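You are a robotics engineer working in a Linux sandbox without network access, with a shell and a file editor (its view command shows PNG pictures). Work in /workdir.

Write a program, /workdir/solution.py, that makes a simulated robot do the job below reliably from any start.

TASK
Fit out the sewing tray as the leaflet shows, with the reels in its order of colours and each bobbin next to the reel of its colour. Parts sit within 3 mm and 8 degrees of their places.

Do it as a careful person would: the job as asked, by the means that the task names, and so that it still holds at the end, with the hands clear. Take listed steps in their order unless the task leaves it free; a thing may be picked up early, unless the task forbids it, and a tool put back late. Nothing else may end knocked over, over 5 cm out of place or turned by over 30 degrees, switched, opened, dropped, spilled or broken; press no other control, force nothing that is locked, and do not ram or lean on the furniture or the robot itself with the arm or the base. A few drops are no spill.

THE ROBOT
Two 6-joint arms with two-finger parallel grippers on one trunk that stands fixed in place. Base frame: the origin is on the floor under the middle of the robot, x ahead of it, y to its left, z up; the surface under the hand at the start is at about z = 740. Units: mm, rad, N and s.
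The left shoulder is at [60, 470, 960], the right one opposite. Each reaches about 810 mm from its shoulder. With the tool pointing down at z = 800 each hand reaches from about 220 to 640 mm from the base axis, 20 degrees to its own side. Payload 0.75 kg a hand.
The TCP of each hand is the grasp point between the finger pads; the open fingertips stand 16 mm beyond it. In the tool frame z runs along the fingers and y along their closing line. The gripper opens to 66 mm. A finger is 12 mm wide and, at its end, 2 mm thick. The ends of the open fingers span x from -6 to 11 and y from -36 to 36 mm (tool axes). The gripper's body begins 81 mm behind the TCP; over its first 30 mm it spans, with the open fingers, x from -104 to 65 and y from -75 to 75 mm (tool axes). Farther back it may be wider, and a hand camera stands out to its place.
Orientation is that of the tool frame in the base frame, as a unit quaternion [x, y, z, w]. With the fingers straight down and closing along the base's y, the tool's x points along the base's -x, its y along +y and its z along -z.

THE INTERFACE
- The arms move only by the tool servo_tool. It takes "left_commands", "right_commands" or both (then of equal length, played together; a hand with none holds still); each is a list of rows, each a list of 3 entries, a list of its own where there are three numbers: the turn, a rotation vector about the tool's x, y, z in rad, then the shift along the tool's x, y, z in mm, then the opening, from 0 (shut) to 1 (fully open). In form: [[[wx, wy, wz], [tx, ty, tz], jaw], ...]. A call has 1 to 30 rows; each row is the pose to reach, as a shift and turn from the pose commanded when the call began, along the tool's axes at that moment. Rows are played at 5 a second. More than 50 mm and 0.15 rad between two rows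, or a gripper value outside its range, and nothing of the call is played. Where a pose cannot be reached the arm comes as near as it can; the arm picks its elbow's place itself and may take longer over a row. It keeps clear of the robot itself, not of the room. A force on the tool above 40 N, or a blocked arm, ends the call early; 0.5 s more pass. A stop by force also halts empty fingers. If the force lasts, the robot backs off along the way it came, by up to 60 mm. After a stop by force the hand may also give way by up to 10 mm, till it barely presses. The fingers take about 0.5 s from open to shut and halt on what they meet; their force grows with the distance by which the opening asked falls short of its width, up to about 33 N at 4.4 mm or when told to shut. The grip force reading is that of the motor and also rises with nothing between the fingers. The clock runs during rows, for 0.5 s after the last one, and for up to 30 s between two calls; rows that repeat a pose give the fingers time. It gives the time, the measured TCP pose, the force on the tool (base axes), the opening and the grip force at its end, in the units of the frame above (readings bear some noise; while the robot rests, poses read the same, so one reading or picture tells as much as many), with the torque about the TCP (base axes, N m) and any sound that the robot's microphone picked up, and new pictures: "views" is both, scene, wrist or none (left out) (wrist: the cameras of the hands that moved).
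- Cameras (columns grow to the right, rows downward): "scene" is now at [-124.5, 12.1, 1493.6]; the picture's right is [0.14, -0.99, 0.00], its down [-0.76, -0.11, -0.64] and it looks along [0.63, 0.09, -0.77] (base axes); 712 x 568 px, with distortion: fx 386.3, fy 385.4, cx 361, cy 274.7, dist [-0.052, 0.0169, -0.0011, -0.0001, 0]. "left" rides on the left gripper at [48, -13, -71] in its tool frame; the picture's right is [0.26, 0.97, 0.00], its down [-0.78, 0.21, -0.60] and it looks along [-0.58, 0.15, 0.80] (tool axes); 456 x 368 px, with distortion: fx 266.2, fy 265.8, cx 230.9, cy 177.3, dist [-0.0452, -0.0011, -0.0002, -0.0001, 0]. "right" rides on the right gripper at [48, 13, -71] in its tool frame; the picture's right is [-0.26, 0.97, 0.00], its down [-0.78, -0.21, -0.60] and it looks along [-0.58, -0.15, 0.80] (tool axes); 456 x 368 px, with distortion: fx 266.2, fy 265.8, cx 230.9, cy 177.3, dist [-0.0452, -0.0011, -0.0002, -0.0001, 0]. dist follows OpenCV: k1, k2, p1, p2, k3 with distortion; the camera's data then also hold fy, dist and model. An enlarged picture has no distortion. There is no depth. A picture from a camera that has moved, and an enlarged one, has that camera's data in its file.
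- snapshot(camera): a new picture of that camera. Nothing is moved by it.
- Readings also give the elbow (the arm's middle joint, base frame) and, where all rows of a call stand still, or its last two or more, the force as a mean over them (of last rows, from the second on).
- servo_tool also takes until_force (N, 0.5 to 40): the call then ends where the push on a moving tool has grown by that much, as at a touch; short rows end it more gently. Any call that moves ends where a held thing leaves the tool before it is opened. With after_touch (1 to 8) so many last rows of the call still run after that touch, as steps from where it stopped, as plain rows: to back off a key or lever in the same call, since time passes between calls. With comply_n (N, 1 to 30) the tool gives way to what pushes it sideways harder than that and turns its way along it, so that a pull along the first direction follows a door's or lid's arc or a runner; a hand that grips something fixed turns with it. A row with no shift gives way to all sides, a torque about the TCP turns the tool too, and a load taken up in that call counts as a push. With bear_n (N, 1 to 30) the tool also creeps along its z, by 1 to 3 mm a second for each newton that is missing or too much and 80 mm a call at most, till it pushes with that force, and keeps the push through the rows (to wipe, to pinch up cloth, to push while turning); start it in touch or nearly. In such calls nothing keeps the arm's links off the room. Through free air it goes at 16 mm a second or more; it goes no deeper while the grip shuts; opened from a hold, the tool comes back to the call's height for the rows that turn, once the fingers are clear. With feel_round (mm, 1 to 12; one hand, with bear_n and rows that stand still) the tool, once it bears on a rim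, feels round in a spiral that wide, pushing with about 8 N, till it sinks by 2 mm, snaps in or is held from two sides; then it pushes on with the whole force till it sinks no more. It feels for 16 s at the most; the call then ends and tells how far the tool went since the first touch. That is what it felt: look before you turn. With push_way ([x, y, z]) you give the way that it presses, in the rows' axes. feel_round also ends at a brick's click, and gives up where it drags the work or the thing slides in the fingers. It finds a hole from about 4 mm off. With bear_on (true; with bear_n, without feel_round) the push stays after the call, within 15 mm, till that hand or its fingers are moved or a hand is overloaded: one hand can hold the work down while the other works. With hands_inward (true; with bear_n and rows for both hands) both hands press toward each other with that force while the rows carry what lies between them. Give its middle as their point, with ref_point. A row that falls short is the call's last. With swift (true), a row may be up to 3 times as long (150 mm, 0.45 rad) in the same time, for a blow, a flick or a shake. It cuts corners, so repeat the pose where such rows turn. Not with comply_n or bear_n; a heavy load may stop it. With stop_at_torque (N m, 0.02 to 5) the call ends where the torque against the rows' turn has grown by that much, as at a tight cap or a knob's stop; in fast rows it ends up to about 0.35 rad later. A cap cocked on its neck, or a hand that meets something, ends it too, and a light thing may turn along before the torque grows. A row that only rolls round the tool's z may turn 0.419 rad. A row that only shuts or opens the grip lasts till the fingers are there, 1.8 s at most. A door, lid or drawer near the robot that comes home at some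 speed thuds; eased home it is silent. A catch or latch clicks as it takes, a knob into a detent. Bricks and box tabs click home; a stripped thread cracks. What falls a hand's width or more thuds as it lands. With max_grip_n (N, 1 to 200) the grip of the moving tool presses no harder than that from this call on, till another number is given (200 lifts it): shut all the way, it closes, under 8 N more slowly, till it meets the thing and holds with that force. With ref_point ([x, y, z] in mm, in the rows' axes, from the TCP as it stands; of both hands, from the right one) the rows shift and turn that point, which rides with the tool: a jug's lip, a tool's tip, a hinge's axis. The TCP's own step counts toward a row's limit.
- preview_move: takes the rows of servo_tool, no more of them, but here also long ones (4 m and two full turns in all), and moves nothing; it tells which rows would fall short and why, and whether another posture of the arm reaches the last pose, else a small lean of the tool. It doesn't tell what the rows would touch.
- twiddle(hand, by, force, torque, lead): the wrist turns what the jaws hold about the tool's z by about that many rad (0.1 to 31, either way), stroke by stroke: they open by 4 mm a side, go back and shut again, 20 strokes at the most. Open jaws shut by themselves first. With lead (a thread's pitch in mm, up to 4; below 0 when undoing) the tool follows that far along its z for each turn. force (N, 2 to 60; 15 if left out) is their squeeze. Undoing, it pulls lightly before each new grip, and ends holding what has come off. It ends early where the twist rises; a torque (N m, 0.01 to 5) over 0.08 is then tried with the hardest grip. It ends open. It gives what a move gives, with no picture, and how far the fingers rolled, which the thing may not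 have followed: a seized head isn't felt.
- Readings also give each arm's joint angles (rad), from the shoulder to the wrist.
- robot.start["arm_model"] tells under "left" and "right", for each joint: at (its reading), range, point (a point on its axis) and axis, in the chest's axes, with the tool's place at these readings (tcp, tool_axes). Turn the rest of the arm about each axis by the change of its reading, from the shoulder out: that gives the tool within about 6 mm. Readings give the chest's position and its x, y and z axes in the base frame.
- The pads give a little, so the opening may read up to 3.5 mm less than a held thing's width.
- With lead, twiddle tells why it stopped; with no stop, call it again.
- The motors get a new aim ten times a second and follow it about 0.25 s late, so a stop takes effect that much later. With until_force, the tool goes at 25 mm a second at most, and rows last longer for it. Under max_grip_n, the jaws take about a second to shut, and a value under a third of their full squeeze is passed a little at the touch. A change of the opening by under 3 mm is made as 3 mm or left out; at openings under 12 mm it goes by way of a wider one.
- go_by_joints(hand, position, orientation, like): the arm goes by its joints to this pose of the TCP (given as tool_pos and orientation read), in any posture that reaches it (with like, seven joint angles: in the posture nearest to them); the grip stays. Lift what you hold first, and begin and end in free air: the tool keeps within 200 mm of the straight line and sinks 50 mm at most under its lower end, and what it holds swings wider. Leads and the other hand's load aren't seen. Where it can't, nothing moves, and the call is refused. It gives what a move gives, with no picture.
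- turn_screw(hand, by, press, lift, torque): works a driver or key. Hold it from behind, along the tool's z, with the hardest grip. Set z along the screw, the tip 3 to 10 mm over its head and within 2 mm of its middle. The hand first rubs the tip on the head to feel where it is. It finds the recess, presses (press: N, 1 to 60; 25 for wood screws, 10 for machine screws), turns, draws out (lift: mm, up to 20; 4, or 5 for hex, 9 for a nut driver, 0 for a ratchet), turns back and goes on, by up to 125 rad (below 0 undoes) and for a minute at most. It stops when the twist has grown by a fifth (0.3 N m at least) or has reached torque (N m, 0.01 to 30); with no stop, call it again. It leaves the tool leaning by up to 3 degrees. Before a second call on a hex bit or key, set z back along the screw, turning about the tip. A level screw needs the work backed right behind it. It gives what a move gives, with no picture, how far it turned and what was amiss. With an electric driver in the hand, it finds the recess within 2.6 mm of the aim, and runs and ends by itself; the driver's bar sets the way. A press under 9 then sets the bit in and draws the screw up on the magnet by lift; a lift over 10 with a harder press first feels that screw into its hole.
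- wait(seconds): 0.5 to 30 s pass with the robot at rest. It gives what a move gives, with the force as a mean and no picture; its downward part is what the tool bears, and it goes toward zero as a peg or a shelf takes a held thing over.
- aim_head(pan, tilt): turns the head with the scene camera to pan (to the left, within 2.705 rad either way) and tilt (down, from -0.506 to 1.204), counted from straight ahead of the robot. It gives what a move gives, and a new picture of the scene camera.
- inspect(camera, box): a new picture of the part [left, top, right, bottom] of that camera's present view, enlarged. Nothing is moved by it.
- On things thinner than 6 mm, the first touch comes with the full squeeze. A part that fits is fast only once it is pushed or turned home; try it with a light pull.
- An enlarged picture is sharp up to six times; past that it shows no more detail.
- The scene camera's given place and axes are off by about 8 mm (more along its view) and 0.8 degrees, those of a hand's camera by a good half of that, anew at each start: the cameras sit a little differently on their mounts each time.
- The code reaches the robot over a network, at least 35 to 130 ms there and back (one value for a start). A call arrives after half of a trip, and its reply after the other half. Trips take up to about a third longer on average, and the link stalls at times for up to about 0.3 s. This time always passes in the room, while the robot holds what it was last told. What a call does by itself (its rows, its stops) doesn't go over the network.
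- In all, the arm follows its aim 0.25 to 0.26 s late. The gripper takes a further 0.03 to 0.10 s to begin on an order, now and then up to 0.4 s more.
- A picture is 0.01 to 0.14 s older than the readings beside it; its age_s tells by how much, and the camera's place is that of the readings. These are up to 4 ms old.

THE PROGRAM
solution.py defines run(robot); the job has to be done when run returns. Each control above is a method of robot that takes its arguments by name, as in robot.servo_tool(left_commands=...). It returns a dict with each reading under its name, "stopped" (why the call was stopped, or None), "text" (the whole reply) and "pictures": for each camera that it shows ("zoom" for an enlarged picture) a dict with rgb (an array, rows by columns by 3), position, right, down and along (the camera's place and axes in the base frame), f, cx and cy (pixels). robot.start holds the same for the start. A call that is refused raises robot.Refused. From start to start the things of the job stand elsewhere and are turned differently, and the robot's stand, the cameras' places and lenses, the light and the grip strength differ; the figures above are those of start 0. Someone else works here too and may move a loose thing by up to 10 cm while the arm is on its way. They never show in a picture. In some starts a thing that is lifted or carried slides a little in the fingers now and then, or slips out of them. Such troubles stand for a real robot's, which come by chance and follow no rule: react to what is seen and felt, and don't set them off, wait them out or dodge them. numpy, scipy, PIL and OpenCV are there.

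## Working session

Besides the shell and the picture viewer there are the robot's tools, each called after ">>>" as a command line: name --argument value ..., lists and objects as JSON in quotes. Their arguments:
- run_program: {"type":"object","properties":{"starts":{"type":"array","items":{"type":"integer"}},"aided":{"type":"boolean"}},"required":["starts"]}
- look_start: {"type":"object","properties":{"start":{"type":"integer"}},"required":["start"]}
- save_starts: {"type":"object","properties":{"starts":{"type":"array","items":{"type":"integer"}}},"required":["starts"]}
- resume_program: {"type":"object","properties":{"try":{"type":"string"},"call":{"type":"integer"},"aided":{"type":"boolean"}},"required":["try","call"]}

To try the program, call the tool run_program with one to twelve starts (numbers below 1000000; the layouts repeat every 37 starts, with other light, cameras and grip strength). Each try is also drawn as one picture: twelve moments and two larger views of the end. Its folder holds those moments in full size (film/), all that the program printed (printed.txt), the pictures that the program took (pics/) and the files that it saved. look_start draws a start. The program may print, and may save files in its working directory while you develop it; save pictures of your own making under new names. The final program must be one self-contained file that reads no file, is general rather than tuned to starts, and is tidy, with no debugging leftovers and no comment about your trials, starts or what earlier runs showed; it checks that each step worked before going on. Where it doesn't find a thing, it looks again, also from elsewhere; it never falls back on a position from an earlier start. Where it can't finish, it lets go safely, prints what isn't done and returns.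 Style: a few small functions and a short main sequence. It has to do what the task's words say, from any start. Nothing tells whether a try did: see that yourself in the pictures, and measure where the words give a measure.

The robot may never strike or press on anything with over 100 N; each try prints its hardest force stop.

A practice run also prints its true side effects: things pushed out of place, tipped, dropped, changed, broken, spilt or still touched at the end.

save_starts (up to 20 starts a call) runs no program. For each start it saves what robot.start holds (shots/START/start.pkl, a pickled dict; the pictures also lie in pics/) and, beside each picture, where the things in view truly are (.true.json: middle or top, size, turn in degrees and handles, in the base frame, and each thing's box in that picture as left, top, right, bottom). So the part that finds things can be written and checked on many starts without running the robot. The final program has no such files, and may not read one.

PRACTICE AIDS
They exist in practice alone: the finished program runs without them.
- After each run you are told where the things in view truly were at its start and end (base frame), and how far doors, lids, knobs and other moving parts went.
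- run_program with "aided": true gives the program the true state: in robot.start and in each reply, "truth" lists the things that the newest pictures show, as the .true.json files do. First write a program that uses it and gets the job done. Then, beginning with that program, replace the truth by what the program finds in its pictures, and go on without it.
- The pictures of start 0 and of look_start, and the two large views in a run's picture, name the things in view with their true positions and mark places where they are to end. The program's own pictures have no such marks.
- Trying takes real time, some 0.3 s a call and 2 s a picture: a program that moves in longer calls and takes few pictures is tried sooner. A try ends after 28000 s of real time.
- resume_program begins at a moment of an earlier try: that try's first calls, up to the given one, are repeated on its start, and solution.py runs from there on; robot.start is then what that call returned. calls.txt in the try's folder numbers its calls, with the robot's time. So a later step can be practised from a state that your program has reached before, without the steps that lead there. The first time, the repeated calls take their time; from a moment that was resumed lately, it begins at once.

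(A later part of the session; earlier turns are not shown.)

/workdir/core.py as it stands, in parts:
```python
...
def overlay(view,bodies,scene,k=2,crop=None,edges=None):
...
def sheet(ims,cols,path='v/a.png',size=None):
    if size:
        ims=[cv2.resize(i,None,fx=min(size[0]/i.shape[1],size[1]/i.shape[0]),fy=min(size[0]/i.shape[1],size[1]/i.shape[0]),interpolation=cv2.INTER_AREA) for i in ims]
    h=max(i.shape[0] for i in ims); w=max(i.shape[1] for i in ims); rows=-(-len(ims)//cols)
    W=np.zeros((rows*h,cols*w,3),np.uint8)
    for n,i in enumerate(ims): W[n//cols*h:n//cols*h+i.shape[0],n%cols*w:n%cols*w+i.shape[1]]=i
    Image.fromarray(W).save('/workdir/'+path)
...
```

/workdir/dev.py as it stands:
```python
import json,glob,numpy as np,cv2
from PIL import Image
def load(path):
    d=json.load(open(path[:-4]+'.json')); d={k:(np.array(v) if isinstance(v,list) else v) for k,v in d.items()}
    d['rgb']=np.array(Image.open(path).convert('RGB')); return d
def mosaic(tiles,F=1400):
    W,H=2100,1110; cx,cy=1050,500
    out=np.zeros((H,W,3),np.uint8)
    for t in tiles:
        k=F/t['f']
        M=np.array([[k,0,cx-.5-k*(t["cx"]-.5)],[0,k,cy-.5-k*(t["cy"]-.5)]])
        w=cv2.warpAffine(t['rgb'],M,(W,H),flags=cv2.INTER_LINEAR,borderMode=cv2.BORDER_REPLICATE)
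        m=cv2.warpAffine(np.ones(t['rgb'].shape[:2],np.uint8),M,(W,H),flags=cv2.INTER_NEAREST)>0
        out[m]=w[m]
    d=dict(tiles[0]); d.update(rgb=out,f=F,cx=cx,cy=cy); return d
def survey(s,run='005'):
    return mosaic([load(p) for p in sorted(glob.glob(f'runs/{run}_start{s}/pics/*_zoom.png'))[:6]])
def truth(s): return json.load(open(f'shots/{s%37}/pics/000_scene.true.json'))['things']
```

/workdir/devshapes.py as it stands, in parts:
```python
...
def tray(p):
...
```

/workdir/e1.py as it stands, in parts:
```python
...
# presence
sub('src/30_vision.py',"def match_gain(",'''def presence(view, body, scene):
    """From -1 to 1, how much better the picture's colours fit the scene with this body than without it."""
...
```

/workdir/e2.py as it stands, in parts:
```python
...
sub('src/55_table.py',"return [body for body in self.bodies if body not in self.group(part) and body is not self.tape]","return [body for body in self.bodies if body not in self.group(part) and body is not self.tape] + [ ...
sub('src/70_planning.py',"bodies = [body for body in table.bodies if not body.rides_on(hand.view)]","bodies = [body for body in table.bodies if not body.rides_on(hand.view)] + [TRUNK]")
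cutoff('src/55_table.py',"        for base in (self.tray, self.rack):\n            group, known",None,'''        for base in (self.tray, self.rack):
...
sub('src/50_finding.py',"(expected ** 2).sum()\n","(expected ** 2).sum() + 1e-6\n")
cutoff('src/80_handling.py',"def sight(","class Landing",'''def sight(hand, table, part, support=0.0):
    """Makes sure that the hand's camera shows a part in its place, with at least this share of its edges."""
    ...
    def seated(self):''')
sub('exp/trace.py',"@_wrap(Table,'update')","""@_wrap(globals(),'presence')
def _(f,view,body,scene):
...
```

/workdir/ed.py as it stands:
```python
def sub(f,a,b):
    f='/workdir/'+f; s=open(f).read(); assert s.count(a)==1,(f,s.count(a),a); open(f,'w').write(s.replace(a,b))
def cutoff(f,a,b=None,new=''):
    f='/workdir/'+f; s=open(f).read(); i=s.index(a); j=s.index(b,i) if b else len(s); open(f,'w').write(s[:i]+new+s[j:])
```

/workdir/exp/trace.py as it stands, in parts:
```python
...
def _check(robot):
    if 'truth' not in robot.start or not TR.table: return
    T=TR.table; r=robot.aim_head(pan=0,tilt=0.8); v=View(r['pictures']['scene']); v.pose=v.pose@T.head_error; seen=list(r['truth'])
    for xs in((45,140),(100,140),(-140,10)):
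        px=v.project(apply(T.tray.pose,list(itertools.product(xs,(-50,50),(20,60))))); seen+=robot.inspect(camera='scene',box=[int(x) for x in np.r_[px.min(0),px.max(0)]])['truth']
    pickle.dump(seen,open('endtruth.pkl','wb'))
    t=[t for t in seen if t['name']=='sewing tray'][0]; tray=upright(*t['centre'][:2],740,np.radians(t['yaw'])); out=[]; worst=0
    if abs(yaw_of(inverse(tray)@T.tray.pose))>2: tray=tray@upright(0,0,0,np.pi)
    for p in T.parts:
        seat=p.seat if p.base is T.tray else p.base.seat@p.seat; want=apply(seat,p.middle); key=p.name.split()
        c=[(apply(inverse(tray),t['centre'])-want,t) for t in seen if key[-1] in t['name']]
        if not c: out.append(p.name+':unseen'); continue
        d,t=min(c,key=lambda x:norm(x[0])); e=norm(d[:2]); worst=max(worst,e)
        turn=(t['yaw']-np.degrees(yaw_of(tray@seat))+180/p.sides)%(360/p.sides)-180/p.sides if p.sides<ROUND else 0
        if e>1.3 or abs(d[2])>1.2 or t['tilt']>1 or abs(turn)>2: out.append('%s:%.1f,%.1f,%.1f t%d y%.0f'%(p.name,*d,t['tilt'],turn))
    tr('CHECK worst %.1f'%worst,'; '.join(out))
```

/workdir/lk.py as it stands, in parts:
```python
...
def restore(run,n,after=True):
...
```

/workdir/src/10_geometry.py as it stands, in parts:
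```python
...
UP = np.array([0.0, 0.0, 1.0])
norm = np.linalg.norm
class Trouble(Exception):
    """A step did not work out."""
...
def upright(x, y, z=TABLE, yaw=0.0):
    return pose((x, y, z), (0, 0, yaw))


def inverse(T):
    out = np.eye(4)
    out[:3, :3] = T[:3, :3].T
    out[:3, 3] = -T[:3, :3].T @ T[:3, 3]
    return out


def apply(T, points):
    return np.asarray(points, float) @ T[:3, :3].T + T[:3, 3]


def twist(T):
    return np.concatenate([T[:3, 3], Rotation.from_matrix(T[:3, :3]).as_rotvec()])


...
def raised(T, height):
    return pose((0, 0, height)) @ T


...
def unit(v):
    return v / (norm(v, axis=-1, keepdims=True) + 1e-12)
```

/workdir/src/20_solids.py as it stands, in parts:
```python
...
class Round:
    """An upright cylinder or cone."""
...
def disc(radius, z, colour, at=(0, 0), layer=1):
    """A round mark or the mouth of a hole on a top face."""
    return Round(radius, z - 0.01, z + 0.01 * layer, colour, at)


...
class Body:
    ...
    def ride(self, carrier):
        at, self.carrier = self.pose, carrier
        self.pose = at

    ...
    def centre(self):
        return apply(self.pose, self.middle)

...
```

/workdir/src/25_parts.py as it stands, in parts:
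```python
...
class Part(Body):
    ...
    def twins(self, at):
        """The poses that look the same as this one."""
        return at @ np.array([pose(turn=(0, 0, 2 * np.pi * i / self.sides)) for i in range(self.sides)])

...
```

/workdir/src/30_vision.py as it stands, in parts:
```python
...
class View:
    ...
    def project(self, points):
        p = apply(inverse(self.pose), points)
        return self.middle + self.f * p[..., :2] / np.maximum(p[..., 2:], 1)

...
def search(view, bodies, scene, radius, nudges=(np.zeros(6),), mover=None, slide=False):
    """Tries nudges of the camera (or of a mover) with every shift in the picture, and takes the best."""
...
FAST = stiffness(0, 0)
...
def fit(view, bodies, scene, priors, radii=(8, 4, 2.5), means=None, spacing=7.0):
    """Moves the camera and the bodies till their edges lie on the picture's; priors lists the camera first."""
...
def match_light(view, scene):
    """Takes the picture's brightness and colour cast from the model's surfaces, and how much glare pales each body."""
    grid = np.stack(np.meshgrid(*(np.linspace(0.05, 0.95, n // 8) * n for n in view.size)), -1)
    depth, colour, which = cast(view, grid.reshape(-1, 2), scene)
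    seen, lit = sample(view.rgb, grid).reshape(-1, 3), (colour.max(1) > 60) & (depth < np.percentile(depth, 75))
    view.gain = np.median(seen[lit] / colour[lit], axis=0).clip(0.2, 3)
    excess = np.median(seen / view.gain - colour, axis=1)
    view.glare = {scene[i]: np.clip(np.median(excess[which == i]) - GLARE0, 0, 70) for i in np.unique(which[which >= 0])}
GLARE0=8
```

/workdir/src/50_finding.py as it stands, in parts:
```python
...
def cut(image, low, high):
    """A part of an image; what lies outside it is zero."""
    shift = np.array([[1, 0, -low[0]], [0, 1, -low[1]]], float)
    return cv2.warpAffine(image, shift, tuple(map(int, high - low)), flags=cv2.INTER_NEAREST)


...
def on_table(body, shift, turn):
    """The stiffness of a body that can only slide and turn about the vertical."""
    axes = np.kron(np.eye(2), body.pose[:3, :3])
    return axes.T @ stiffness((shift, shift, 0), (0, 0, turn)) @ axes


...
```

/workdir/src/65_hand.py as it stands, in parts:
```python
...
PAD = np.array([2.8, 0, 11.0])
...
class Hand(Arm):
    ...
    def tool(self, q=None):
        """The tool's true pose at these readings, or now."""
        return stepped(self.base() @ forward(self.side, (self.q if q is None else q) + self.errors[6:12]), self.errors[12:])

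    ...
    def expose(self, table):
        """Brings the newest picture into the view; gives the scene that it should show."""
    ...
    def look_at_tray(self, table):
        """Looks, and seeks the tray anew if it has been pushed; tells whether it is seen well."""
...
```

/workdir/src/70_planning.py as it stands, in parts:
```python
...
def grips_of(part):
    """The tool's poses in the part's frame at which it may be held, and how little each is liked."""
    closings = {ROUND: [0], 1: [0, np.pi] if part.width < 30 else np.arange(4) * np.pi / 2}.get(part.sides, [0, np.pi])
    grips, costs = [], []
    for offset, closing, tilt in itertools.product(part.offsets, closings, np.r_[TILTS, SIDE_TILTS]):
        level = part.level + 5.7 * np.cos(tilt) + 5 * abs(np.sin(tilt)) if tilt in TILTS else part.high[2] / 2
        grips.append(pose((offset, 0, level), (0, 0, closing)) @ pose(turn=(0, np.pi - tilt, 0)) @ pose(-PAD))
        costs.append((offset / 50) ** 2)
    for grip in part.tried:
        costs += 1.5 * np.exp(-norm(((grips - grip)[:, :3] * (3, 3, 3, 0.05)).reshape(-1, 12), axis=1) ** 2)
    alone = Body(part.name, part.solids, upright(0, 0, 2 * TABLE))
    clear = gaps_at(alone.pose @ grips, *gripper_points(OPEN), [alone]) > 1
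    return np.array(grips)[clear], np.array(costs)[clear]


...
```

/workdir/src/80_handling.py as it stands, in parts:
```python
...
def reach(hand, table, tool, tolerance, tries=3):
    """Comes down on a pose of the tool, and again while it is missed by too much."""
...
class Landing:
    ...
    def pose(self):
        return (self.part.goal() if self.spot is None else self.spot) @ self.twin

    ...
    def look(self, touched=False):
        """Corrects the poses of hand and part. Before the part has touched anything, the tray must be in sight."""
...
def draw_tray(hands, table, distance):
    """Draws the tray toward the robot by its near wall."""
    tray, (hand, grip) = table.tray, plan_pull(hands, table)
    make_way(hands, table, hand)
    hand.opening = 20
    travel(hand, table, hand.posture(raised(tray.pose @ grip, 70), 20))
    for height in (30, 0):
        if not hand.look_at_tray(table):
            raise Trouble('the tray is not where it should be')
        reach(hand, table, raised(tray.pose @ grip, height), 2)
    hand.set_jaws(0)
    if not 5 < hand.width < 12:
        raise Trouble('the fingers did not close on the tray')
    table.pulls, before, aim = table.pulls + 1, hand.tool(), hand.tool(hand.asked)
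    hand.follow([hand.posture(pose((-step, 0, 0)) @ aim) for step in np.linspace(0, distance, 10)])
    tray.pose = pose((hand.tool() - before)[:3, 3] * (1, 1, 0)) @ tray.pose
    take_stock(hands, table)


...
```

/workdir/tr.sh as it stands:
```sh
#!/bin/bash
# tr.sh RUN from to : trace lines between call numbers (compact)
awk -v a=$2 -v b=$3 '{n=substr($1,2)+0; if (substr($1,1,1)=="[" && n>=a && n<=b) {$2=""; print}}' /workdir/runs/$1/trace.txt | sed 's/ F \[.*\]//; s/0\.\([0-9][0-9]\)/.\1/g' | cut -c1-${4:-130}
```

```bash
cd /workdir && export OMP_NUM_THREADS=1 && python3 - <<'E'
from ed import *
sub('src/30_vision.py','- GLARE0, 0, 70) for i in np.unique(which[which >= 0])}\nGLARE0=8\n','- 8, 0, 70) for i in np.unique(which[which >= 0])}\n')
sub('src/70_planning.py','''        costs += 1.5 * np.exp(-norm(((grips - grip)[:, :3] * (3, 3, 3, 0.05)).reshape(-1, 12), axis=1) ** 2)
''','''        apart = (np.array(grips)[:, None] - part.twins(np.eye(4)) @ grip) * (3, 3, 3, 0.05)
        costs += 1.5 * np.exp(-(apart ** 2).sum((2, 3)).min(1))
''')
sub('src/80_handling.py','''    for height in (30, 0):
        if not hand.look_at_tray(table):
            raise Trouble('the tray is not where it should be')
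        reach(hand, table, raised(tray.pose @ grip, height), 2)
''','''    if not hand.look_at_tray(table):
        raise Trouble('the tray is not where it should be')
    for height in (30, 0):
        reach(hand, table, raised(tray.pose @ grip, height), 2)
        hand.look(table)
''')
sub('exp/trace.py','''    for xs in((45,140),(100,140),(-140,10)):
        px=v.project(apply(T.tray.pose,list(itertools.product(xs,(-50,50),(20,60))))); seen+=robot.inspect(camera='scene',box=[int(x) for x in np.r_[px.min(0),px.max(0)]])['truth']
''','''    for pan in np.arange(0.5,1.7,0.07):
        new=robot.aim_head(pan=float(pan*np.sign(T.tray.pose[1,0])),tilt=0.8)['truth']; seen+=new
        if any('needle' in t['name'] for t in new) and any('thimble' in t['name'] for t in new) and any('ribbon' in t['name'] for t in seen): break
''')
E
awk '/PLAN needle case/{c++} c>=1' runs/024_start64/trace.txt | grep -v "moved\|UPDATE\|survey\|  held" | cut -d' ' -f1,3- | sed 's/ F \[.*\]//; s/0\.\([0-9][0-9]\)/.\1/g' | cut -c1-110 | grep -v "look" | head -50
```

```text
[822 PLAN needle case right tilt -40 cost 0.1 grip [ 0.    0.   51.58] from [ 556.87 -243.46  740.  ] 
[826   reach 1 miss 2.6 1.3 -1.5 3.5 | -6 4 -5 run-in 0 w 30.2
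[828   reach 1 miss 0.3 0.1 -0.3 -0.1 | -3 -3 -6 run-in 12 w 30.2
[837     LAND needle case h 58.1 err 0.2 2.7 58.1 | 7 4 -5 
[839   reach 2 miss 2.2 0.7 0.9 5.8 | -3 10 3 run-in 0 w 14.6
[840     LAND needle case h 38.4 err 2.7 12.7 38.0 | 185 -48 -5 
[840     ATTEMPT needle case [0. 0.]
[840 TROUBLE a pose is out of reach
[853     LAND needle case h 83.9 err 2.8 -2.0 83.8 | -13 -13 3 
[855   reach 2 miss 0.9 0.8 -0.3 0.2 | 3 2 -3 run-in 0 w 14.6
[856     LAND needle case h 14.3 err 0.4 -0.7 14.3 | 1 -1 4 
[856     ATTEMPT needle case [0. 0.]
[857   reach 1 miss 0.5 0.2 0.4 0.1 | -1 -0 -1 run-in 0 w 14.6
[858     LAND needle case h 3.1 err 0.4 0.2 3.1 | -0 -1 0 
[860     LAND needle case h -1.2 err -0.3 0.8 -1.3 | 3 3 -1 
[860     RESULT needle case True 
[864     RELEASED needle case -0.4 1.0 0.0 | -0 0 0 False
[864 PLAN needle case right tilt -40 cost 0.1 grip [ 0.   -0.   51.58] from [ 334.03 -329.61  740.  ] 
[867   reach 1 miss 1.4 0.9 0.8 1.4 | 0 0 -2 run-in 0 w 29.5
[870   reach 2 miss 1.6 -1.6 0.1 -0.6 | 2 4 3 run-in 18 w 29.5
[879     LAND needle case h 57.1 err 1.9 10.6 56.8 | 177 -38 -3 
[879 TROUBLE a pose is out of reach
[891     LAND needle case h 82.1 err 1.4 -1.9 82.0 | -8 -4 -5 
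[892   reach 1 miss 1.5 0.9 0.8 0.6 | -7 -4 2 run-in 0 w 14.4
[893     LAND needle case h 14.6 err 1.4 -0.3 14.6 | -4 -3 -6 
[893     ATTEMPT needle case [0. 0.]
[894   reach 1 miss 2.3 0.2 -2.1 -0.3 | 2 -2 -3 run-in 0 w 14.4
[895     LAND needle case h 2.7 err -1.4 -1.8 2.7 | -2 0 3 
[897     LAND needle case h -1.0 err -1.9 -0.2 -1.1 | -1 7 1 
[897     RESULT needle case True 
[901     RELEASED needle case -1.8 0.0 -0.0 | 0 0 0 False
[901 PLAN needle case right tilt -40 cost 0.1 grip [ 0.   -0.   51.58] from [ 333.68 -331.3   740.  ] 
[904   reach 1 miss 0.7 -0.4 -0.3 -1.0 | 2 3 2 run-in 0 w 29.4
[906   reach 1 miss 0.5 0.4 0.1 -0.4 | -3 -0 0 run-in 18 w 29.4
[915     LAND needle case h 59.1 err -1.3 0.1 59.1 | 1 6 -4 
[917   reach 2 miss 1.5 -1.0 -1.0 1.1 | -1 3 -2 run-in 0 w 14.4
[918     LAND needle case h 35.3 err -0.4 -1.4 35.2 | 1 -4 1 
[918     ATTEMPT needle case [0. 0.]
[922   reach 4 miss 1.8 0.7 -1.2 -3.1 | -0 -10 0 run-in 0 w 14.4
[923     LAND needle case h 20.7 err 1.2 -1.1 20.7 | -7 2 -1 
[926   reach 3 miss 0.9 0.5 0.4 1.2 | -0 5 1 run-in 0 w 14.4
[927     LAND needle case h 25.3 err 0.1 0.8 25.2 | 1 2 -1 
[929     LAND needle case h 18.9 err 0.4 1.8 18.8 | 9 -5 4 
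[931     LAND needle case h 21.6 err 0.5 1.7 21.5 | -2 7 2 
[933     LAND needle case h 21.0 err -0.1 1.7 21.0 | -18 1 -5 
[935     LAND needle case h 36.5 err -0.6 4.2 36.5 | -6 2 -2 
[935     RESULT needle case False 
[935     ATTEMPT needle case [-1.26 -1.43]
[939   reach 4 miss 1.7 1.5 0.3 0.4 | -1 2 -1 run-in 0 w 14.2
[940     LAND needle case h 24.3 err 1.0 -0.8 24.2 | -2 -2 1 
```

```bash
cd /workdir && export OMP_NUM_THREADS=1 && ./tr.sh 024_start64 828 892 120 | grep "held\|look" | awk '/look/{n=$3} /held/{print n, $0}' ; grep -h "  held" runs/024_start*/trace.txt | wc -l
```

```text
303 [833  held .70 -0.0 -0.1 0.0 | 1 3 1
304 [837  held .55 -0.1 0.0 0.0 | 0 -1 0
305 [840  held .85 0.0 0.0 -0.0 | -0 0 0
305 [851  held .77 0.0 0.0 -0.0 | 0 0 -0
307 [853  held .81 0.1 -0.0 -0.0 | 0 0 0
308 [856  held .84 0.1 0.0 -0.0 | -0 -1 -0
309 [858  held .75 0.1 -0.1 -0.0 | 0 -1 0
310 [860  held .80 0.2 0.0 -0.0 | 0 -1 0
316 [875  held .79 0.0 -0.0 0.1 | 1 3 1
317 [879  held .77 0.0 0.0 -0.0 | -0 -0 0
317 [889  held .69 0.0 0.0 -0.0 | 0 0 -0
319 [891  held .72 0.1 -0.1 -0.0 | 0 0 0
1369
```

```bash
cd /workdir && export OMP_NUM_THREADS=1 && python3 lk.py 024_start64 r304 r305 r316 r317 r319 305; ./tr.sh 024_start64 837 840 160;  ./tr.sh 024_start64 879 879 160
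```

```text
[837  look 304 r corr 0.6 0.1 0.2 | -1 0 1 trat:.75 racr:.78 lond:.21 shod:.83 canc:.73 ribr:1.00 blob:.51
[837  held .55 -0.1 0.0 0.0 | 0 -1 0
[837  LAND needle case h 58.1 err 0.2 2.7 58.1 | 7 4 -5
[839  reach 2 miss 2.2 0.7 0.9 5.8 | -3 10 3 run-in 0 w 14.6
[840  look 305 r corr -0.1 -0.1 0.2 | 0 -1 1 trat:.69 racr:.96 lond:.26 shod:.59 canc:.72 ribr:.93 blob:.60 thit:.81
[840  held .85 0.0 0.0 -0.0 | -0 0 0
[840  LAND needle case h 38.4 err 2.7 12.7 38.0 | 185 -48 -5
[840  ATTEMPT needle case [0. 0.]
[840  TROUBLE a pose is out of reach
[879  look 317 r corr 0.1 0.1 0.1 | 0 0 0 trat:.66 racr:.67 lond:.21 shod:.72 canc:.74 ribr:.93 blob:.64
[879  held .77 0.0 0.0 -0.0 | -0 -0 0
[879  LAND needle case h 57.1 err 1.9 10.6 56.8 | 177 -38 -3
[879  TROUBLE a pose is out of reach
```

View /workdir/v/a.png

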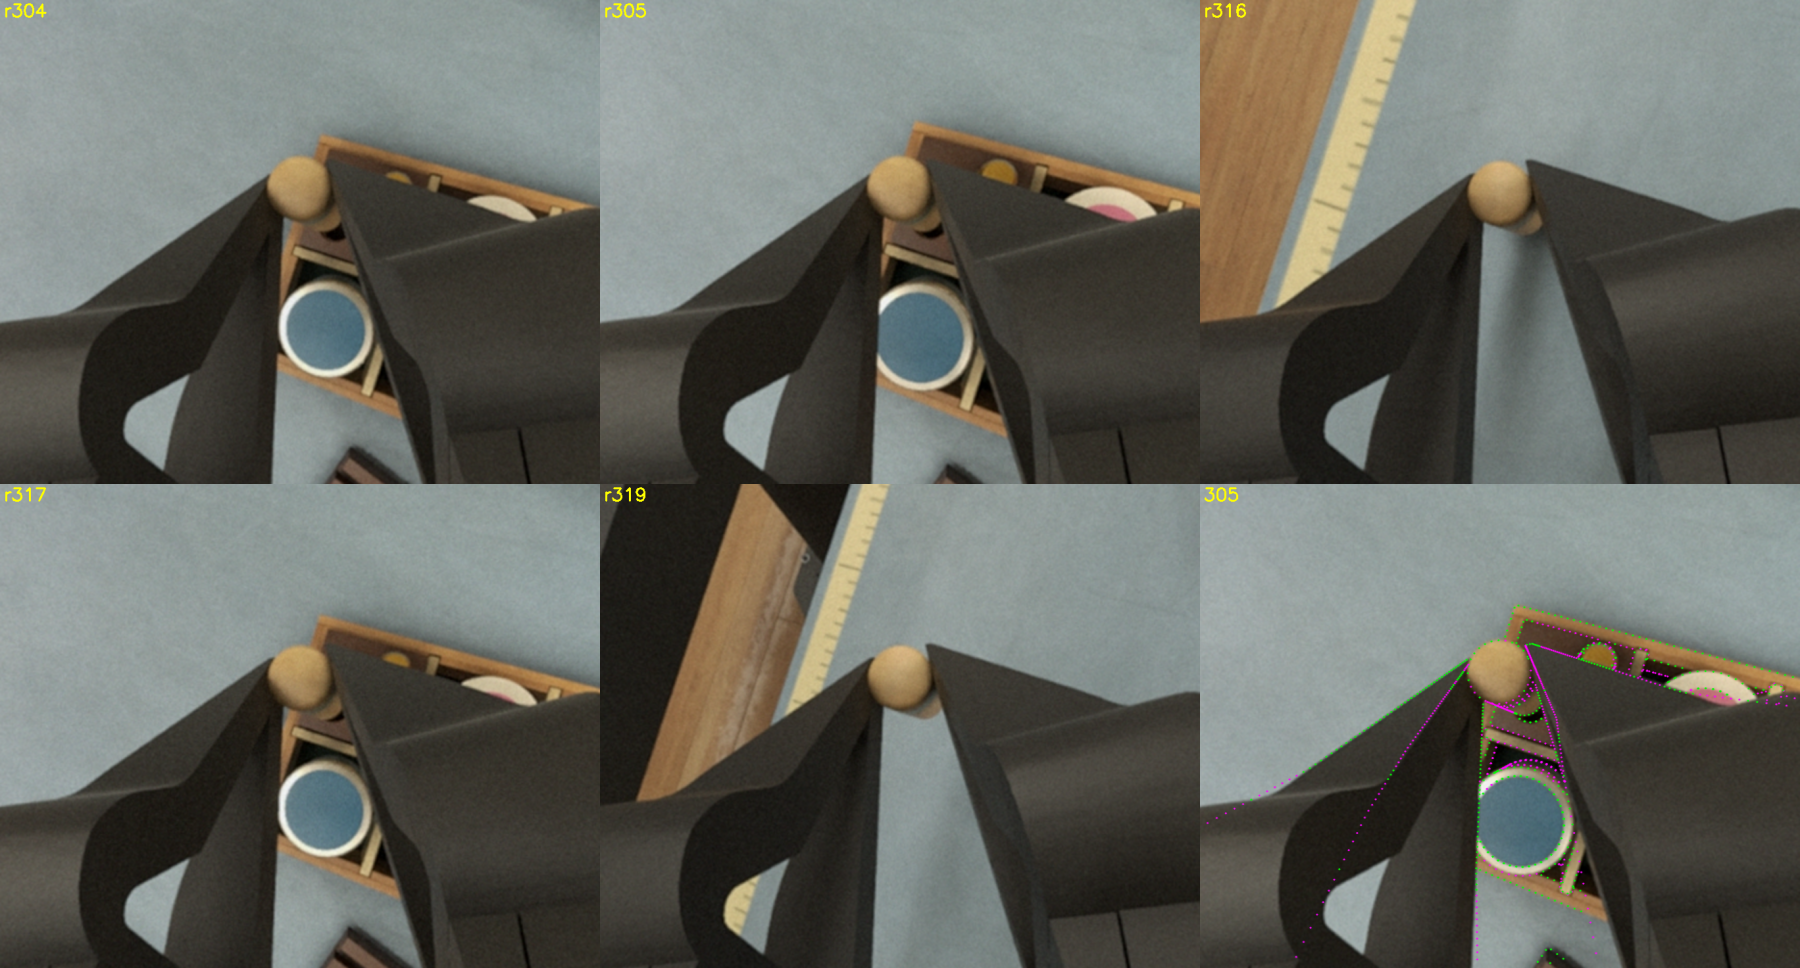

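```bash
cd /workdir && export OMP_NUM_THREADS=1 && cat > t59.py <<'E'
"""declared slides"""
from core import *
import glob,sys
for d in sorted(glob.glob('runs/'+sys.argv[1])):
    prev=None; o=[]
    for f in sorted(glob.glob(d+'/look*.pkl')):
        s,_=pickle.load(open(f,'rb'))
        if s['held'] and prev and prev['held']==s['held'] and norm(prev['taken']-s['taken'])>1e-6:
            P=inverse(s['mount'])@pose(PAD); t=twist(inverse(P)@s['taken']@inverse(prev['taken'])@P)
            name=s['names'][s['held']]
            if 'divider' not in name or abs(t[0])>1.5 or abs(t[4])>.04: o.append('%d %s %.1f,%.1f,%.0f'%(n,name.split()[-1][:5],t[0],t[2],1000*t[4]))
        prev=s; n=int(f[-7:-4])
    print(d[5:],' | '.join(o))
E
python3 t59.py '02[34]_*'
```

```text
023_start0 165 bobbi -0.6,-0.8,69
023_start1 207 ribbo -1.0,1.2,-25
023_start11 121 reel -0.4,3.9,-4 | 198 bobbi -0.7,3.0,-48 | 302 block -0.7,5.0,115
023_start14 286 ribbo -1.9,2.2,-55 | 329 thimb 0.0,0.2,-39
023_start21 266 ribbo -1.6,2.8,-10
023_start3 21 divid 2.2,-3.2,31 | 111 reel -1.6,2.9,1 | 121 rail 0.0,-0.2,14
023_start33 
023_start6 249 ribbo -1.8,2.5,-23
024_start40 
024_start43 44 divid 1.5,-2.6,-2 | 50 divid -2.7,4.6,4 | 110 reel -1.6,1.7,-52 | 282 ribbo -2.4,3.2,-44 | 304 ribbo -1.8,5.2,-26
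024_start46 235 ribbo -0.4,0.5,-25
024_start53 20 divid 2.1,-11.7,-1 | 25 divid -2.0,11.0,4 | 333 block -1.9,3.6,35
024_start58 165 rail -0.1,2.0,-47 | 265 block -0.2,-0.0,11
024_start64 141 rail -0.8,0.4,5 | 305 case -1.4,2.4,-6 | 317 case -2.0,4.0,-15 | 335 case -0.6,0.8,-53
024_start70 74 reel -0.7,3.6,-45
024_start73 86 reel -0.4,3.6,-15 | 157 reel 0.3,-0.3,-49 | 324 thimb -0.5,2.7,-75
```

```bash
cd /workdir && cat > at.py <<'E'
"""attempt counts per seating: at.py glob"""
import glob,re,sys,collections
D=collections.defaultdict(list)
for d in sorted(glob.glob('runs/'+sys.argv[1])):
    cur=None
    for l in open(d+'/trace.txt'):
        m=re.search(r'PLAN (.*?) (left|right) tilt (\S+)',l)
        if m:
            cur=None if 'VIA' in l else [d.split('start')[1],m[3],0,'']; k=m[1] if 'divider' in m[1] else m[1].split()[-1]
            if cur: D[k].append(cur)
        elif cur and 'RESULT' in l: cur[2]+=1
        elif cur and 'RELEASED' in l: cur[3]+='' if l.strip().endswith('True') else 'x'; cur=None
        elif cur and 'TROUBLE' in l: cur[3]+='T'; cur=None
for k,v in D.items():
    print('%-13s n%3d first %3d |'%(k,len(v),sum(c[2]==1 and not c[3] for c in v)),' '.join('%s(%s):%d%s'%tuple(c) for c in v if c[2]!=1 or c[3]))
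E
python3 at.py '024_*'; ./tr.sh 024_start43 108 200 125 | grep "LAND\|TRAY\|RES\|PLAN\|TRUEUP" | head -40
```

```text
long divider  n  8 first   3 | 43(-30):5 46(-10):2 53(-10):6 58(40):2 64(-30):2
short divider n 16 first   7 | 40(-10):2 43(-10):4 46(0):2 53(-10):3 53(-10):2 58(-20):2 58(-10):4 64(-10):2 73(-25):3
reel          n 42 first  39 | 43(-40):0T 43(-35):2 73(-10):0T
rail          n  8 first   7 | 46(-30):2
bobbin        n 45 first  37 | 46(-30):2 53(50):2 64(-30):0T 64(-30):0T 64(-30):0T 64(-30):0T 64(-30):0T 64(-30):0T
pincushion    n 11 first  10 | 70(45):1x
canister      n 10 first  10 | 
ribbon        n 19 first   9 | 43(10):1x 43(-20):1x 43(25):1x 53(-10):1x 53(-10):1x 64(-30):1x 70(30):1x 70(10):1x 70(-20):1x 70(-20):1x
block         n  8 first   8 | 
thimble       n  8 first   8 | 
case          n 10 first   7 | 64(-40):0T 64(-40):0T 64(-40):2
[108  PLAN long divider right tilt -30 cost 0.2 grip [-0. -0. 18.44] from [ 40.51 -113.64 745. ]
[122  LAND long divider h 71.9 err -0.5 1.1 71.5 | 10 -2 -3 tilt 0
[125  LAND long divider h 36.6 err 1.3 0.8 36.4 | -5 -2 2 tilt 0
[130  LAND long divider h 39.6 err -4.0 -4.8 39.2 | 16 3 -7 tilt 2
[130  TRUEUP change 0.0 0.3 2.5 | -6 -12 2 total 0.0 0.3 2.6 | -1 -12 -2 TRUE [-4.4 -5.5 38.6] tilt 2
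[133  LAND long divider h 31.3 err 0.5 0.0 31.2 | 6 0 1 tilt 1
[135  LAND long divider h 17.7 err 0.9 -0.1 17.7 | 5 -0 3 tilt 2
[137  LAND long divider h 14.5 err -0.2 1.0 12.4 | 10 14 2 tilt 4
[139  LAND long divider h 40.2 err -0.9 3.5 38.5 | 17 12 -4 tilt 4
[139  RESULT long divider False TRUE [-1.3 2.9 37.6] tilt 4
[144  LAND long divider h 42.8 err -4.6 -5.4 42.0 | 7 5 0 tilt 1
[144  TRUEUP change 0.0 0.2 1.2 | -4 1 -4 total 0.0 0.3 3.8 | -2 -9 -2 TRUE [-5.3 -6.6 40.6] tilt 1
[149  LAND long divider h 31.1 err -0.4 -0.2 31.0 | -3 -1 2 tilt 1
[151  LAND long divider h 20.3 err -0.1 0.0 20.1 | 1 1 3 tilt 2
[153  LAND long divider h 15.3 err -1.3 1.2 12.5 | 10 19 2 tilt 5
[155  LAND long divider h 43.3 err -3.0 1.7 39.9 | 15 23 4 tilt 5
[155  RESULT long divider False TRUE [-2.1 0.8 39.6] tilt 5
[161  LAND long divider h 36.0 err -3.8 -6.2 35.4 | -2 -4 -5 tilt 2
[161  TRUEUP change 0.1 0.4 2.9 | -8 -4 -5 total 0.1 0.5 6.8 | -5 -11 -2 TRUE [-4.4 -7.4 32.6] tilt 2
[164  LAND long divider h 31.4 err 0.4 0.2 31.4 | 2 -0 1 tilt 2
[166  LAND long divider h 17.7 err 0.1 -1.1 17.7 | 1 -0 7 tilt 4
[168  LAND long divider h 17.6 err -1.5 1.4 14.7 | 12 19 -0 tilt 5
[170  LAND long divider h 39.4 err -1.9 1.8 36.7 | 8 18 1 tilt 4
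[170  RESULT long divider False TRUE [-1.1 0.9 34.6] tilt 4
[175  LAND long divider h 37.4 err -3.5 -6.8 37.3 | 3 -1 -5 tilt 0
[175  TRUEUP change -0.1 -0.3 -5.3 | 4 3 -2 total 0.0 0.1 1.6 | 0 -7 -2 TRUE [-3.4 -7.3 37.6] tilt 0
[177  LAND long divider h 30.6 err 0.7 -0.0 30.5 | 1 -1 -1 tilt 0
[179  LAND long divider h 23.0 err -1.2 1.2 22.7 | 1 2 -0 tilt 0
[181  LAND long divider h 42.3 err -3.4 3.3 41.3 | 5 6 -3 tilt 1
[181  RESULT long divider False TRUE [-2.3 2.8 41.6] tilt 1
[186  LAND long divider h 43.8 err -2.7 -4.7 42.8 | 15 7 -6 tilt 1
[186  TRUEUP change 0.0 0.0 0.0 | 0 3 -0 total 0.0 0.1 1.6 | 2 -4 -2 TRUE [-2.6 -5.2 43.6] tilt 1
[191  LAND long divider h 27.0 err -0.1 -1.0 26.5 | -1 -4 -4 tilt 0
[196  LAND long divider h 29.1 err -0.4 -0.3 29.0 | -2 -0 0 tilt 0
[198  LAND long divider h 18.2 err -0.1 -0.2 18.0 | 4 -1 2 tilt 0
[200  LAND long divider h 6.9 err -0.8 0.6 6.0 | 10 6 2 tilt 1
```

```bash
cd /workdir && export OMP_NUM_THREADS=1 && awk '/PLAN ribbon/{c++} c>=1 && c<=2' runs/024_start70/trace.txt | grep -v "moved\|UPDATE\|survey" | cut -d' ' -f1,3- | sed 's/ F \[.*\]//; s/0\.\([0-9][0-9]\)/.\1/g; s/ trat.*ribr/ ribr/' | cut -c1-100 | head -48
```

```text
[552 PLAN ribbon right tilt 30 cost 0.1 grip [-0.   -0.   36.44] from [ 397.3  -233.53  740.  ] 
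[557   look 214 r corr 0.4 -0.1 -0.2 | 1 0 -1 ribr:.92 blob:.88 thit:.77 neec:.99
[558   reach 1 miss 1.5 0.6 -0.3 2.7 | 8 8 -3 run-in 0 w 59.3
[559   look 215 r corr 0.2 0.1 0.0 | 1 -0 0 ribr:.91 blob:.91 thit:.75 neec:.92
[560   reach 1 miss 1.1 1.0 0.2 -0.2 | -2 0 -2 run-in 6 w 59.3
[561   look 216 r corr 0.3 0.0 0.1 | 1 0 -0 ribr:.87 blob:1.00 thit:.55 neec:.71
[563   look 217 r corr -0.0 -0.0 -0.1 | -1 1 0 ribr:.53 blob:.93 thit:.59 neec:.74
[565   held .75 -0.0 -0.0 0.0 | -0 0 -0
[568   look 218 r corr 0.4 -0.3 -0.6 | -4 3 -1 trat:.89 lond:.89 shod:1.00 shod:.69 rair:.97 redb:.8
[568   held .68 -0.1 0.1 0.2 | -0 -2 0
[568     LAND ribbon h 73.2 err 0.2 -1.0 73.0 | -10 8 10 
[569   reach 1 miss 2.3 -0.5 -1.7 -3.7 | -4 10 4 run-in 0 w 42.0
[570   look 219 r corr 0.3 0.3 0.2 | -1 2 -0 trat:.95 lond:.93 shod:.86 shod:.88 yelr:.40 grer:.81 r
[570   held .62 -0.1 0.1 0.2 | -1 -2 0
[570     LAND ribbon h 34.0 err 1.4 -1.7 34.0 | -14 -1 -0 
[570     ATTEMPT ribbon [0. 0.]
[573   reach 3 miss 0.9 -0.4 0.8 0.6 | 5 -2 -3 run-in 18 w 42.0
[574   look 220 r corr 0.1 0.2 -0.0 | -2 1 -0 trat:.89 lond:.94 shod:.76 shod:.87 yelr:.39 grer:.70 
[574   held .72 -0.1 0.1 0.2 | -1 -6 1
[574     LAND ribbon h 3.6 err -1.0 -0.2 3.5 | 6 -1 1 
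[576   look 221 r corr 0.0 0.1 -0.0 | -1 0 1 trat:.86 lond:.94 shod:.80 shod:.93 yelr:.24 grer:.65 p
[576   held .78 -0.1 0.1 0.2 | -2 -5 1
[576     LAND ribbon h -1.4 err -1.0 -0.5 -1.4 | 5 1 1 
[576     RESULT ribbon True 
[578   look 222 r corr -0.0 -0.0 -0.0 | -0 1 -0 ribr:.88
[580   look 223 r corr -0.2 -0.3 -0.0 | 1 0 -1 ribr:.86
[580     RELEASED ribbon 0.3 -3.4 0.0 | -0 -0 -0 False
[580 PLAN ribbon left tilt 10 cost 0.1 grip [ 0.    0.   35.48] from [487.78  48.73 747.4 ] 
[585   look 224 l corr -0.1 0.1 0.2 | 3 -1 1 ribr:.86
[586   reach 1 miss 1.5 0.1 1.4 0.1 | -2 -0 -4 run-in 0 w 58.1
[587   look 225 l corr -0.2 -0.1 -0.3 | 1 0 1 ribr:.80
[588   reach 1 miss 1.5 -0.6 -1.1 -1.4 | 5 -1 4 run-in 0 w 58.1
[589   look 226 l corr 0.4 0.0 0.1 | -1 2 0 ribr:.78
[591   look 227 l corr -0.1 -0.2 -0.2 | 0 1 -0 ribr:.51
[593   held .58 -0.2 0.2 0.2 | 0 7 -0
[595   look 228 l corr -0.2 0.2 0.2 | -0 -0 0 trat:.80 lond:.97 shod:.67 shod:.93 yelr:.13 grer:.85 
[595   held .56 -0.2 0.2 0.2 | -0 7 -0
[595     LAND ribbon h 74.7 err 2.7 1.2 74.6 | 12 -4 1 
[596   reach 1 miss 1.7 -1.1 0.7 -2.3 | -3 8 1 run-in 0 w 42.0
[597   look 229 l corr 0.2 0.1 0.1 | 1 0 -0 trat:.79 lond:.92 shod:.51 shod:.99 grer:.71 purr:.82 ra
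[597   held .55 -0.2 0.1 0.2 | 0 10 -0
[597     LAND ribbon h 35.8 err -1.5 -1.2 35.6 | -4 10 0 
[597     ATTEMPT ribbon [0. 0.]
[600   reach 3 miss 1.0 -0.7 0.5 0.1 | -1 2 -2 run-in 18 w 42.0
[601   look 230 l corr -0.2 -0.1 -0.3 | 2 1 -1 trat:.81 lond:.89 shod:.52 shod:.80 grer:.35 purr:.48
[601   held .51 -0.1 0.1 0.2 | 1 9 -0
[601     LAND ribbon h 3.5 err -0.6 -0.6 3.4 | -3 1 3 
[603   look 231 l corr 0.0 -0.3 -0.2 | 1 1 1 trat:.82 lond:.92 shod:.50 shod:.92 grer:.41 purr:.39 r
```

```bash
cd /workdir && export OMP_NUM_THREADS=1 && cat > lz.py <<'E'
"""lz.py RUN n... : zoomed overlays around the pads (only fingers + nearest part)"""
from lk import *
ims=[]
for a in sys.argv[2:]:
    h,T=restore(sys.argv[1],abs(int(a.strip('r'))),a[0]!='-'); sc=h.expose(T); pad=apply(h.tool(),PAD)
    p=h.held or min(T.parts,key=lambda p:norm(p.centre()-pad))
    im=overlay(h.view,[p],sc,4) if a[0]!='r' else cv2.resize((h.view.rgb/h.view.gain.mean()*1.15).clip(0,255).astype(np.uint8),None,fx=4,fy=4,interpolation=cv2.INTER_CUBIC)
    c=(4*h.view.project(pad)).astype(int); im=cut(im,c-(400,330),c+(400,470)); cv2.putText(im,a,(5,35),0,1.2,(255,255,0),2); ims.append(im)
sheet(ims,min(len(ims),3 if len(ims)!=4 else 2),size=(560,560))
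E
python3 lz.py 024_start70 216 217 221 222 r216 r217
```

```text
(no output)
```

View /workdir/v/a.png

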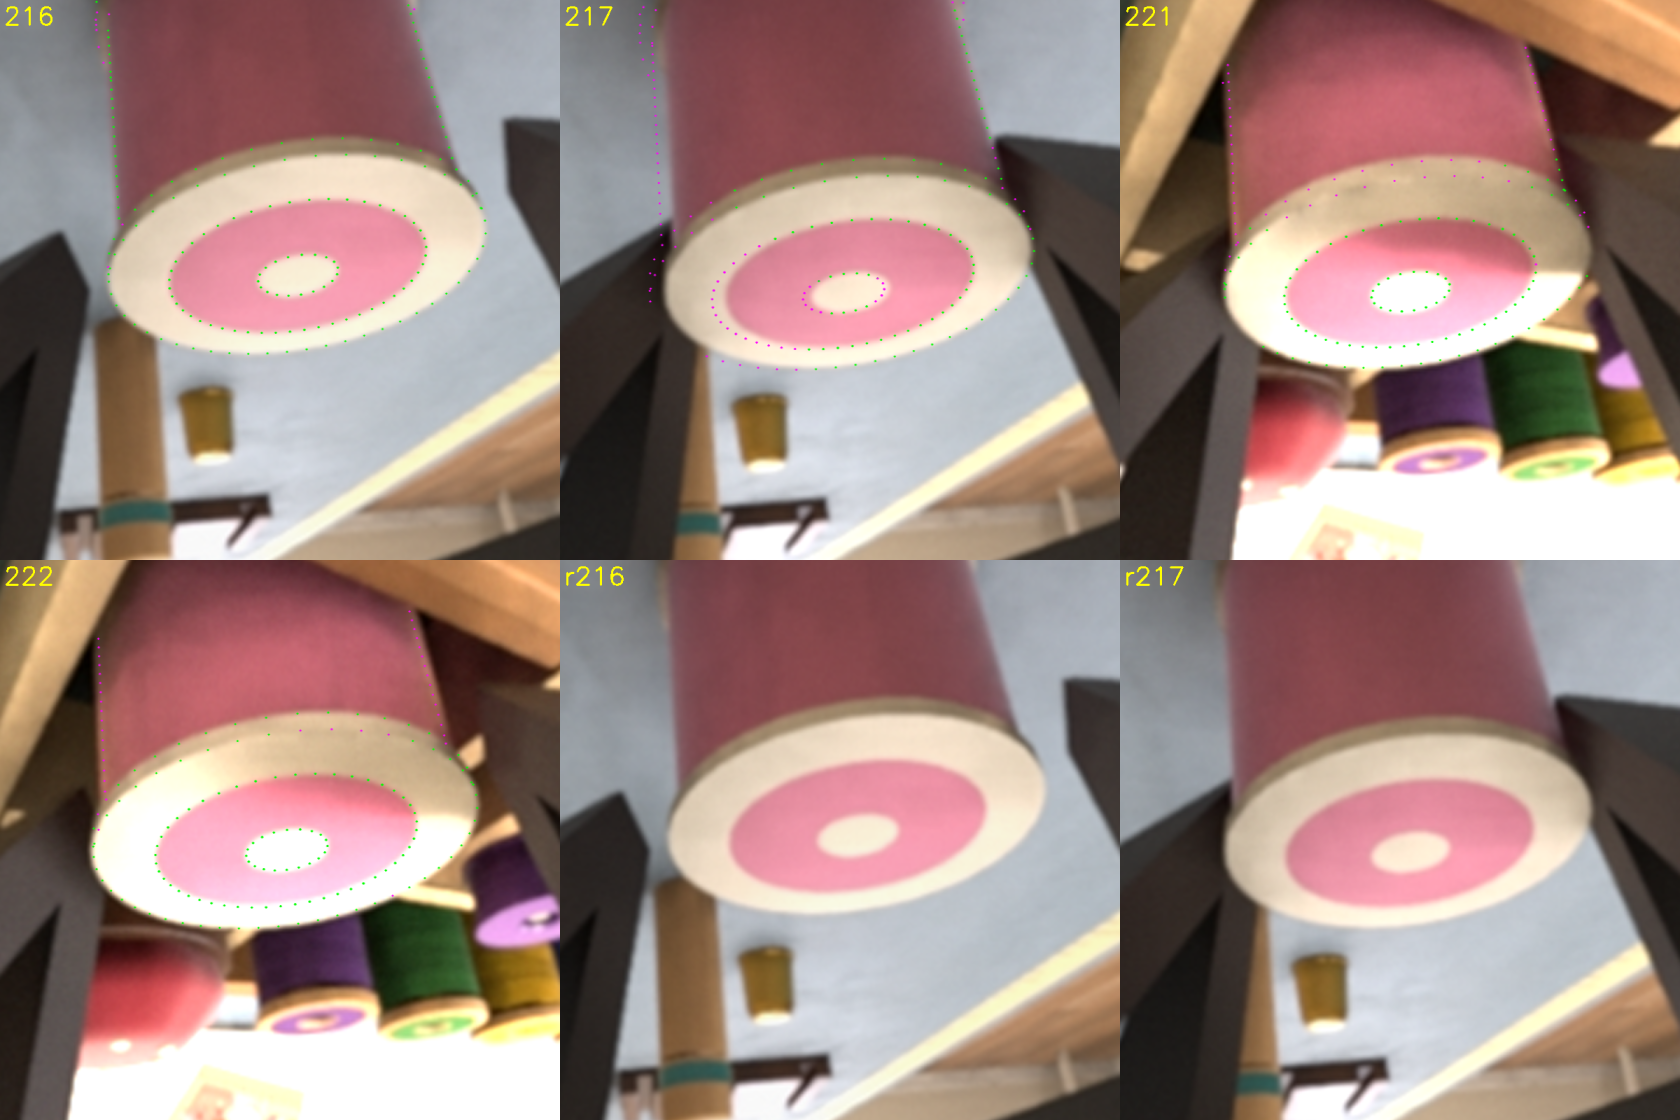

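```bash
cd /workdir && export OMP_NUM_THREADS=1 && cat > t60.py <<'E'
from lk import *
import glob,re
from multiprocessing import Pool
def ribbon(k): return [Round(23*k, 0, 2, 'white'), Round(21.4*k, 2, 40.5, 'pink'), Round(23*k, 40.5, 42.5, 'white'), disc(15.9*k, 42.5, 'pink'), disc(5*k, 42.5, 'white', layer=2)]
def at(run,n,k,z):
    h,T=restore(run,n); sc=h.expose(T); p=[p for p in T.parts if p.name=='ribbon'][0]; p.ride(None); p.solids=ribbon(k)
    p.pose=upright(*p.centre()[:2],z)
    r=fit(h.view,[p],sc,[FAST,on_table(p,4,0.01)],(7,4,2.5),spacing=4); return p.pose[:3,3],h.tool(),r.support[0],h.width
def one(a):
    run,n_open,n_shut=a; h,T=restore(run,n_open); z=[p for p in T.parts if p.name=='ribbon'][0].pose[2,3]
    p0,tool,_,_=at(run,n_open,1,z); y=unit(tool[:3,1]*(1,1,0)); x=np.cross(UP,y); o=[]
    for k in (1,.985,.97,.955):
        p1,_,s,w=at(run,n_shut,k,z); o.append(((p1-p0)@x,s))
    return n_shut-n_open,np.degrees(np.arcsin(-tool[2,0])),w,np.array(o)
A=[]
for d in sorted(glob.glob('runs/02[34]_*')):
    prev=None
    for f in sorted(glob.glob(d+'/look*.pkl')):
        s,_=pickle.load(open(f,'rb')); n=int(f[-7:-4]); held=bool(s['held']) and s['names'][s['held']]=='ribbon'
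        if prev is not None and held and not prev: A.append((d[5:],n-2,n-1))
        if prev and not s['held']: A.append((d[5:],n,n-1))
        prev=held
with Pool(2) as p: R=p.map(one,A)
for kind in (1,-1):
    for lo,hi in((-50,-15),(-15,15),(15,70)):
        v=np.array([r[3] for r in R if r[0]==kind and lo<r[1]<=hi])
        if len(v): print('shut' if kind==1 else 'open',(lo,hi),len(v),'mean',v[:,:,0].mean(0).round(1),'sd',v[:,:,0].std(0).round(1),'support',v[:,:,1].mean(0).round(2))
print(np.round([r[2] for r in R[::4]],1))
E
python3 t60.py
```

```text
shut (-50, -15) 10 mean [0.  0.  0.  0.1] sd [0.1 0.1 0.1 0.1] support [0.52 0.66 0.72 0.68]
shut (-15, 15) 14 mean [0.  0.1 0.1 0.2] sd [0.3 0.3 0.3 0.4] support [0.54 0.64 0.72 0.63]
shut (15, 70) 10 mean [-0.3 -0.2 -0.1  0.1] sd [0.6 0.6 0.6 0.6] support [0.55 0.62 0.69 0.7 ]
open (-50, -15) 10 mean [-0.9 -0.9 -0.9 -1. ] sd [1.3 1.3 1.4 1.7] support [0.64 0.74 0.76 0.64]
open (-15, 15) 14 mean [-0.9 -0.8 -0.8 -0.9] sd [0.9 0.8 0.8 1. ] support [0.51 0.63 0.69 0.6 ]
open (15, 70) 10 mean [-1.3 -1.2 -1.1 -0.9] sd [2.1 2.1 1.9 1.8] support [0.59 0.65 0.65 0.6 ]
[42.6 42.4 42.4 42.2 42.6 42.6 42.8 42.1 42.4 42.8 42.3 42.8 42.9 42.4 42.2 42.2 42.2]
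```

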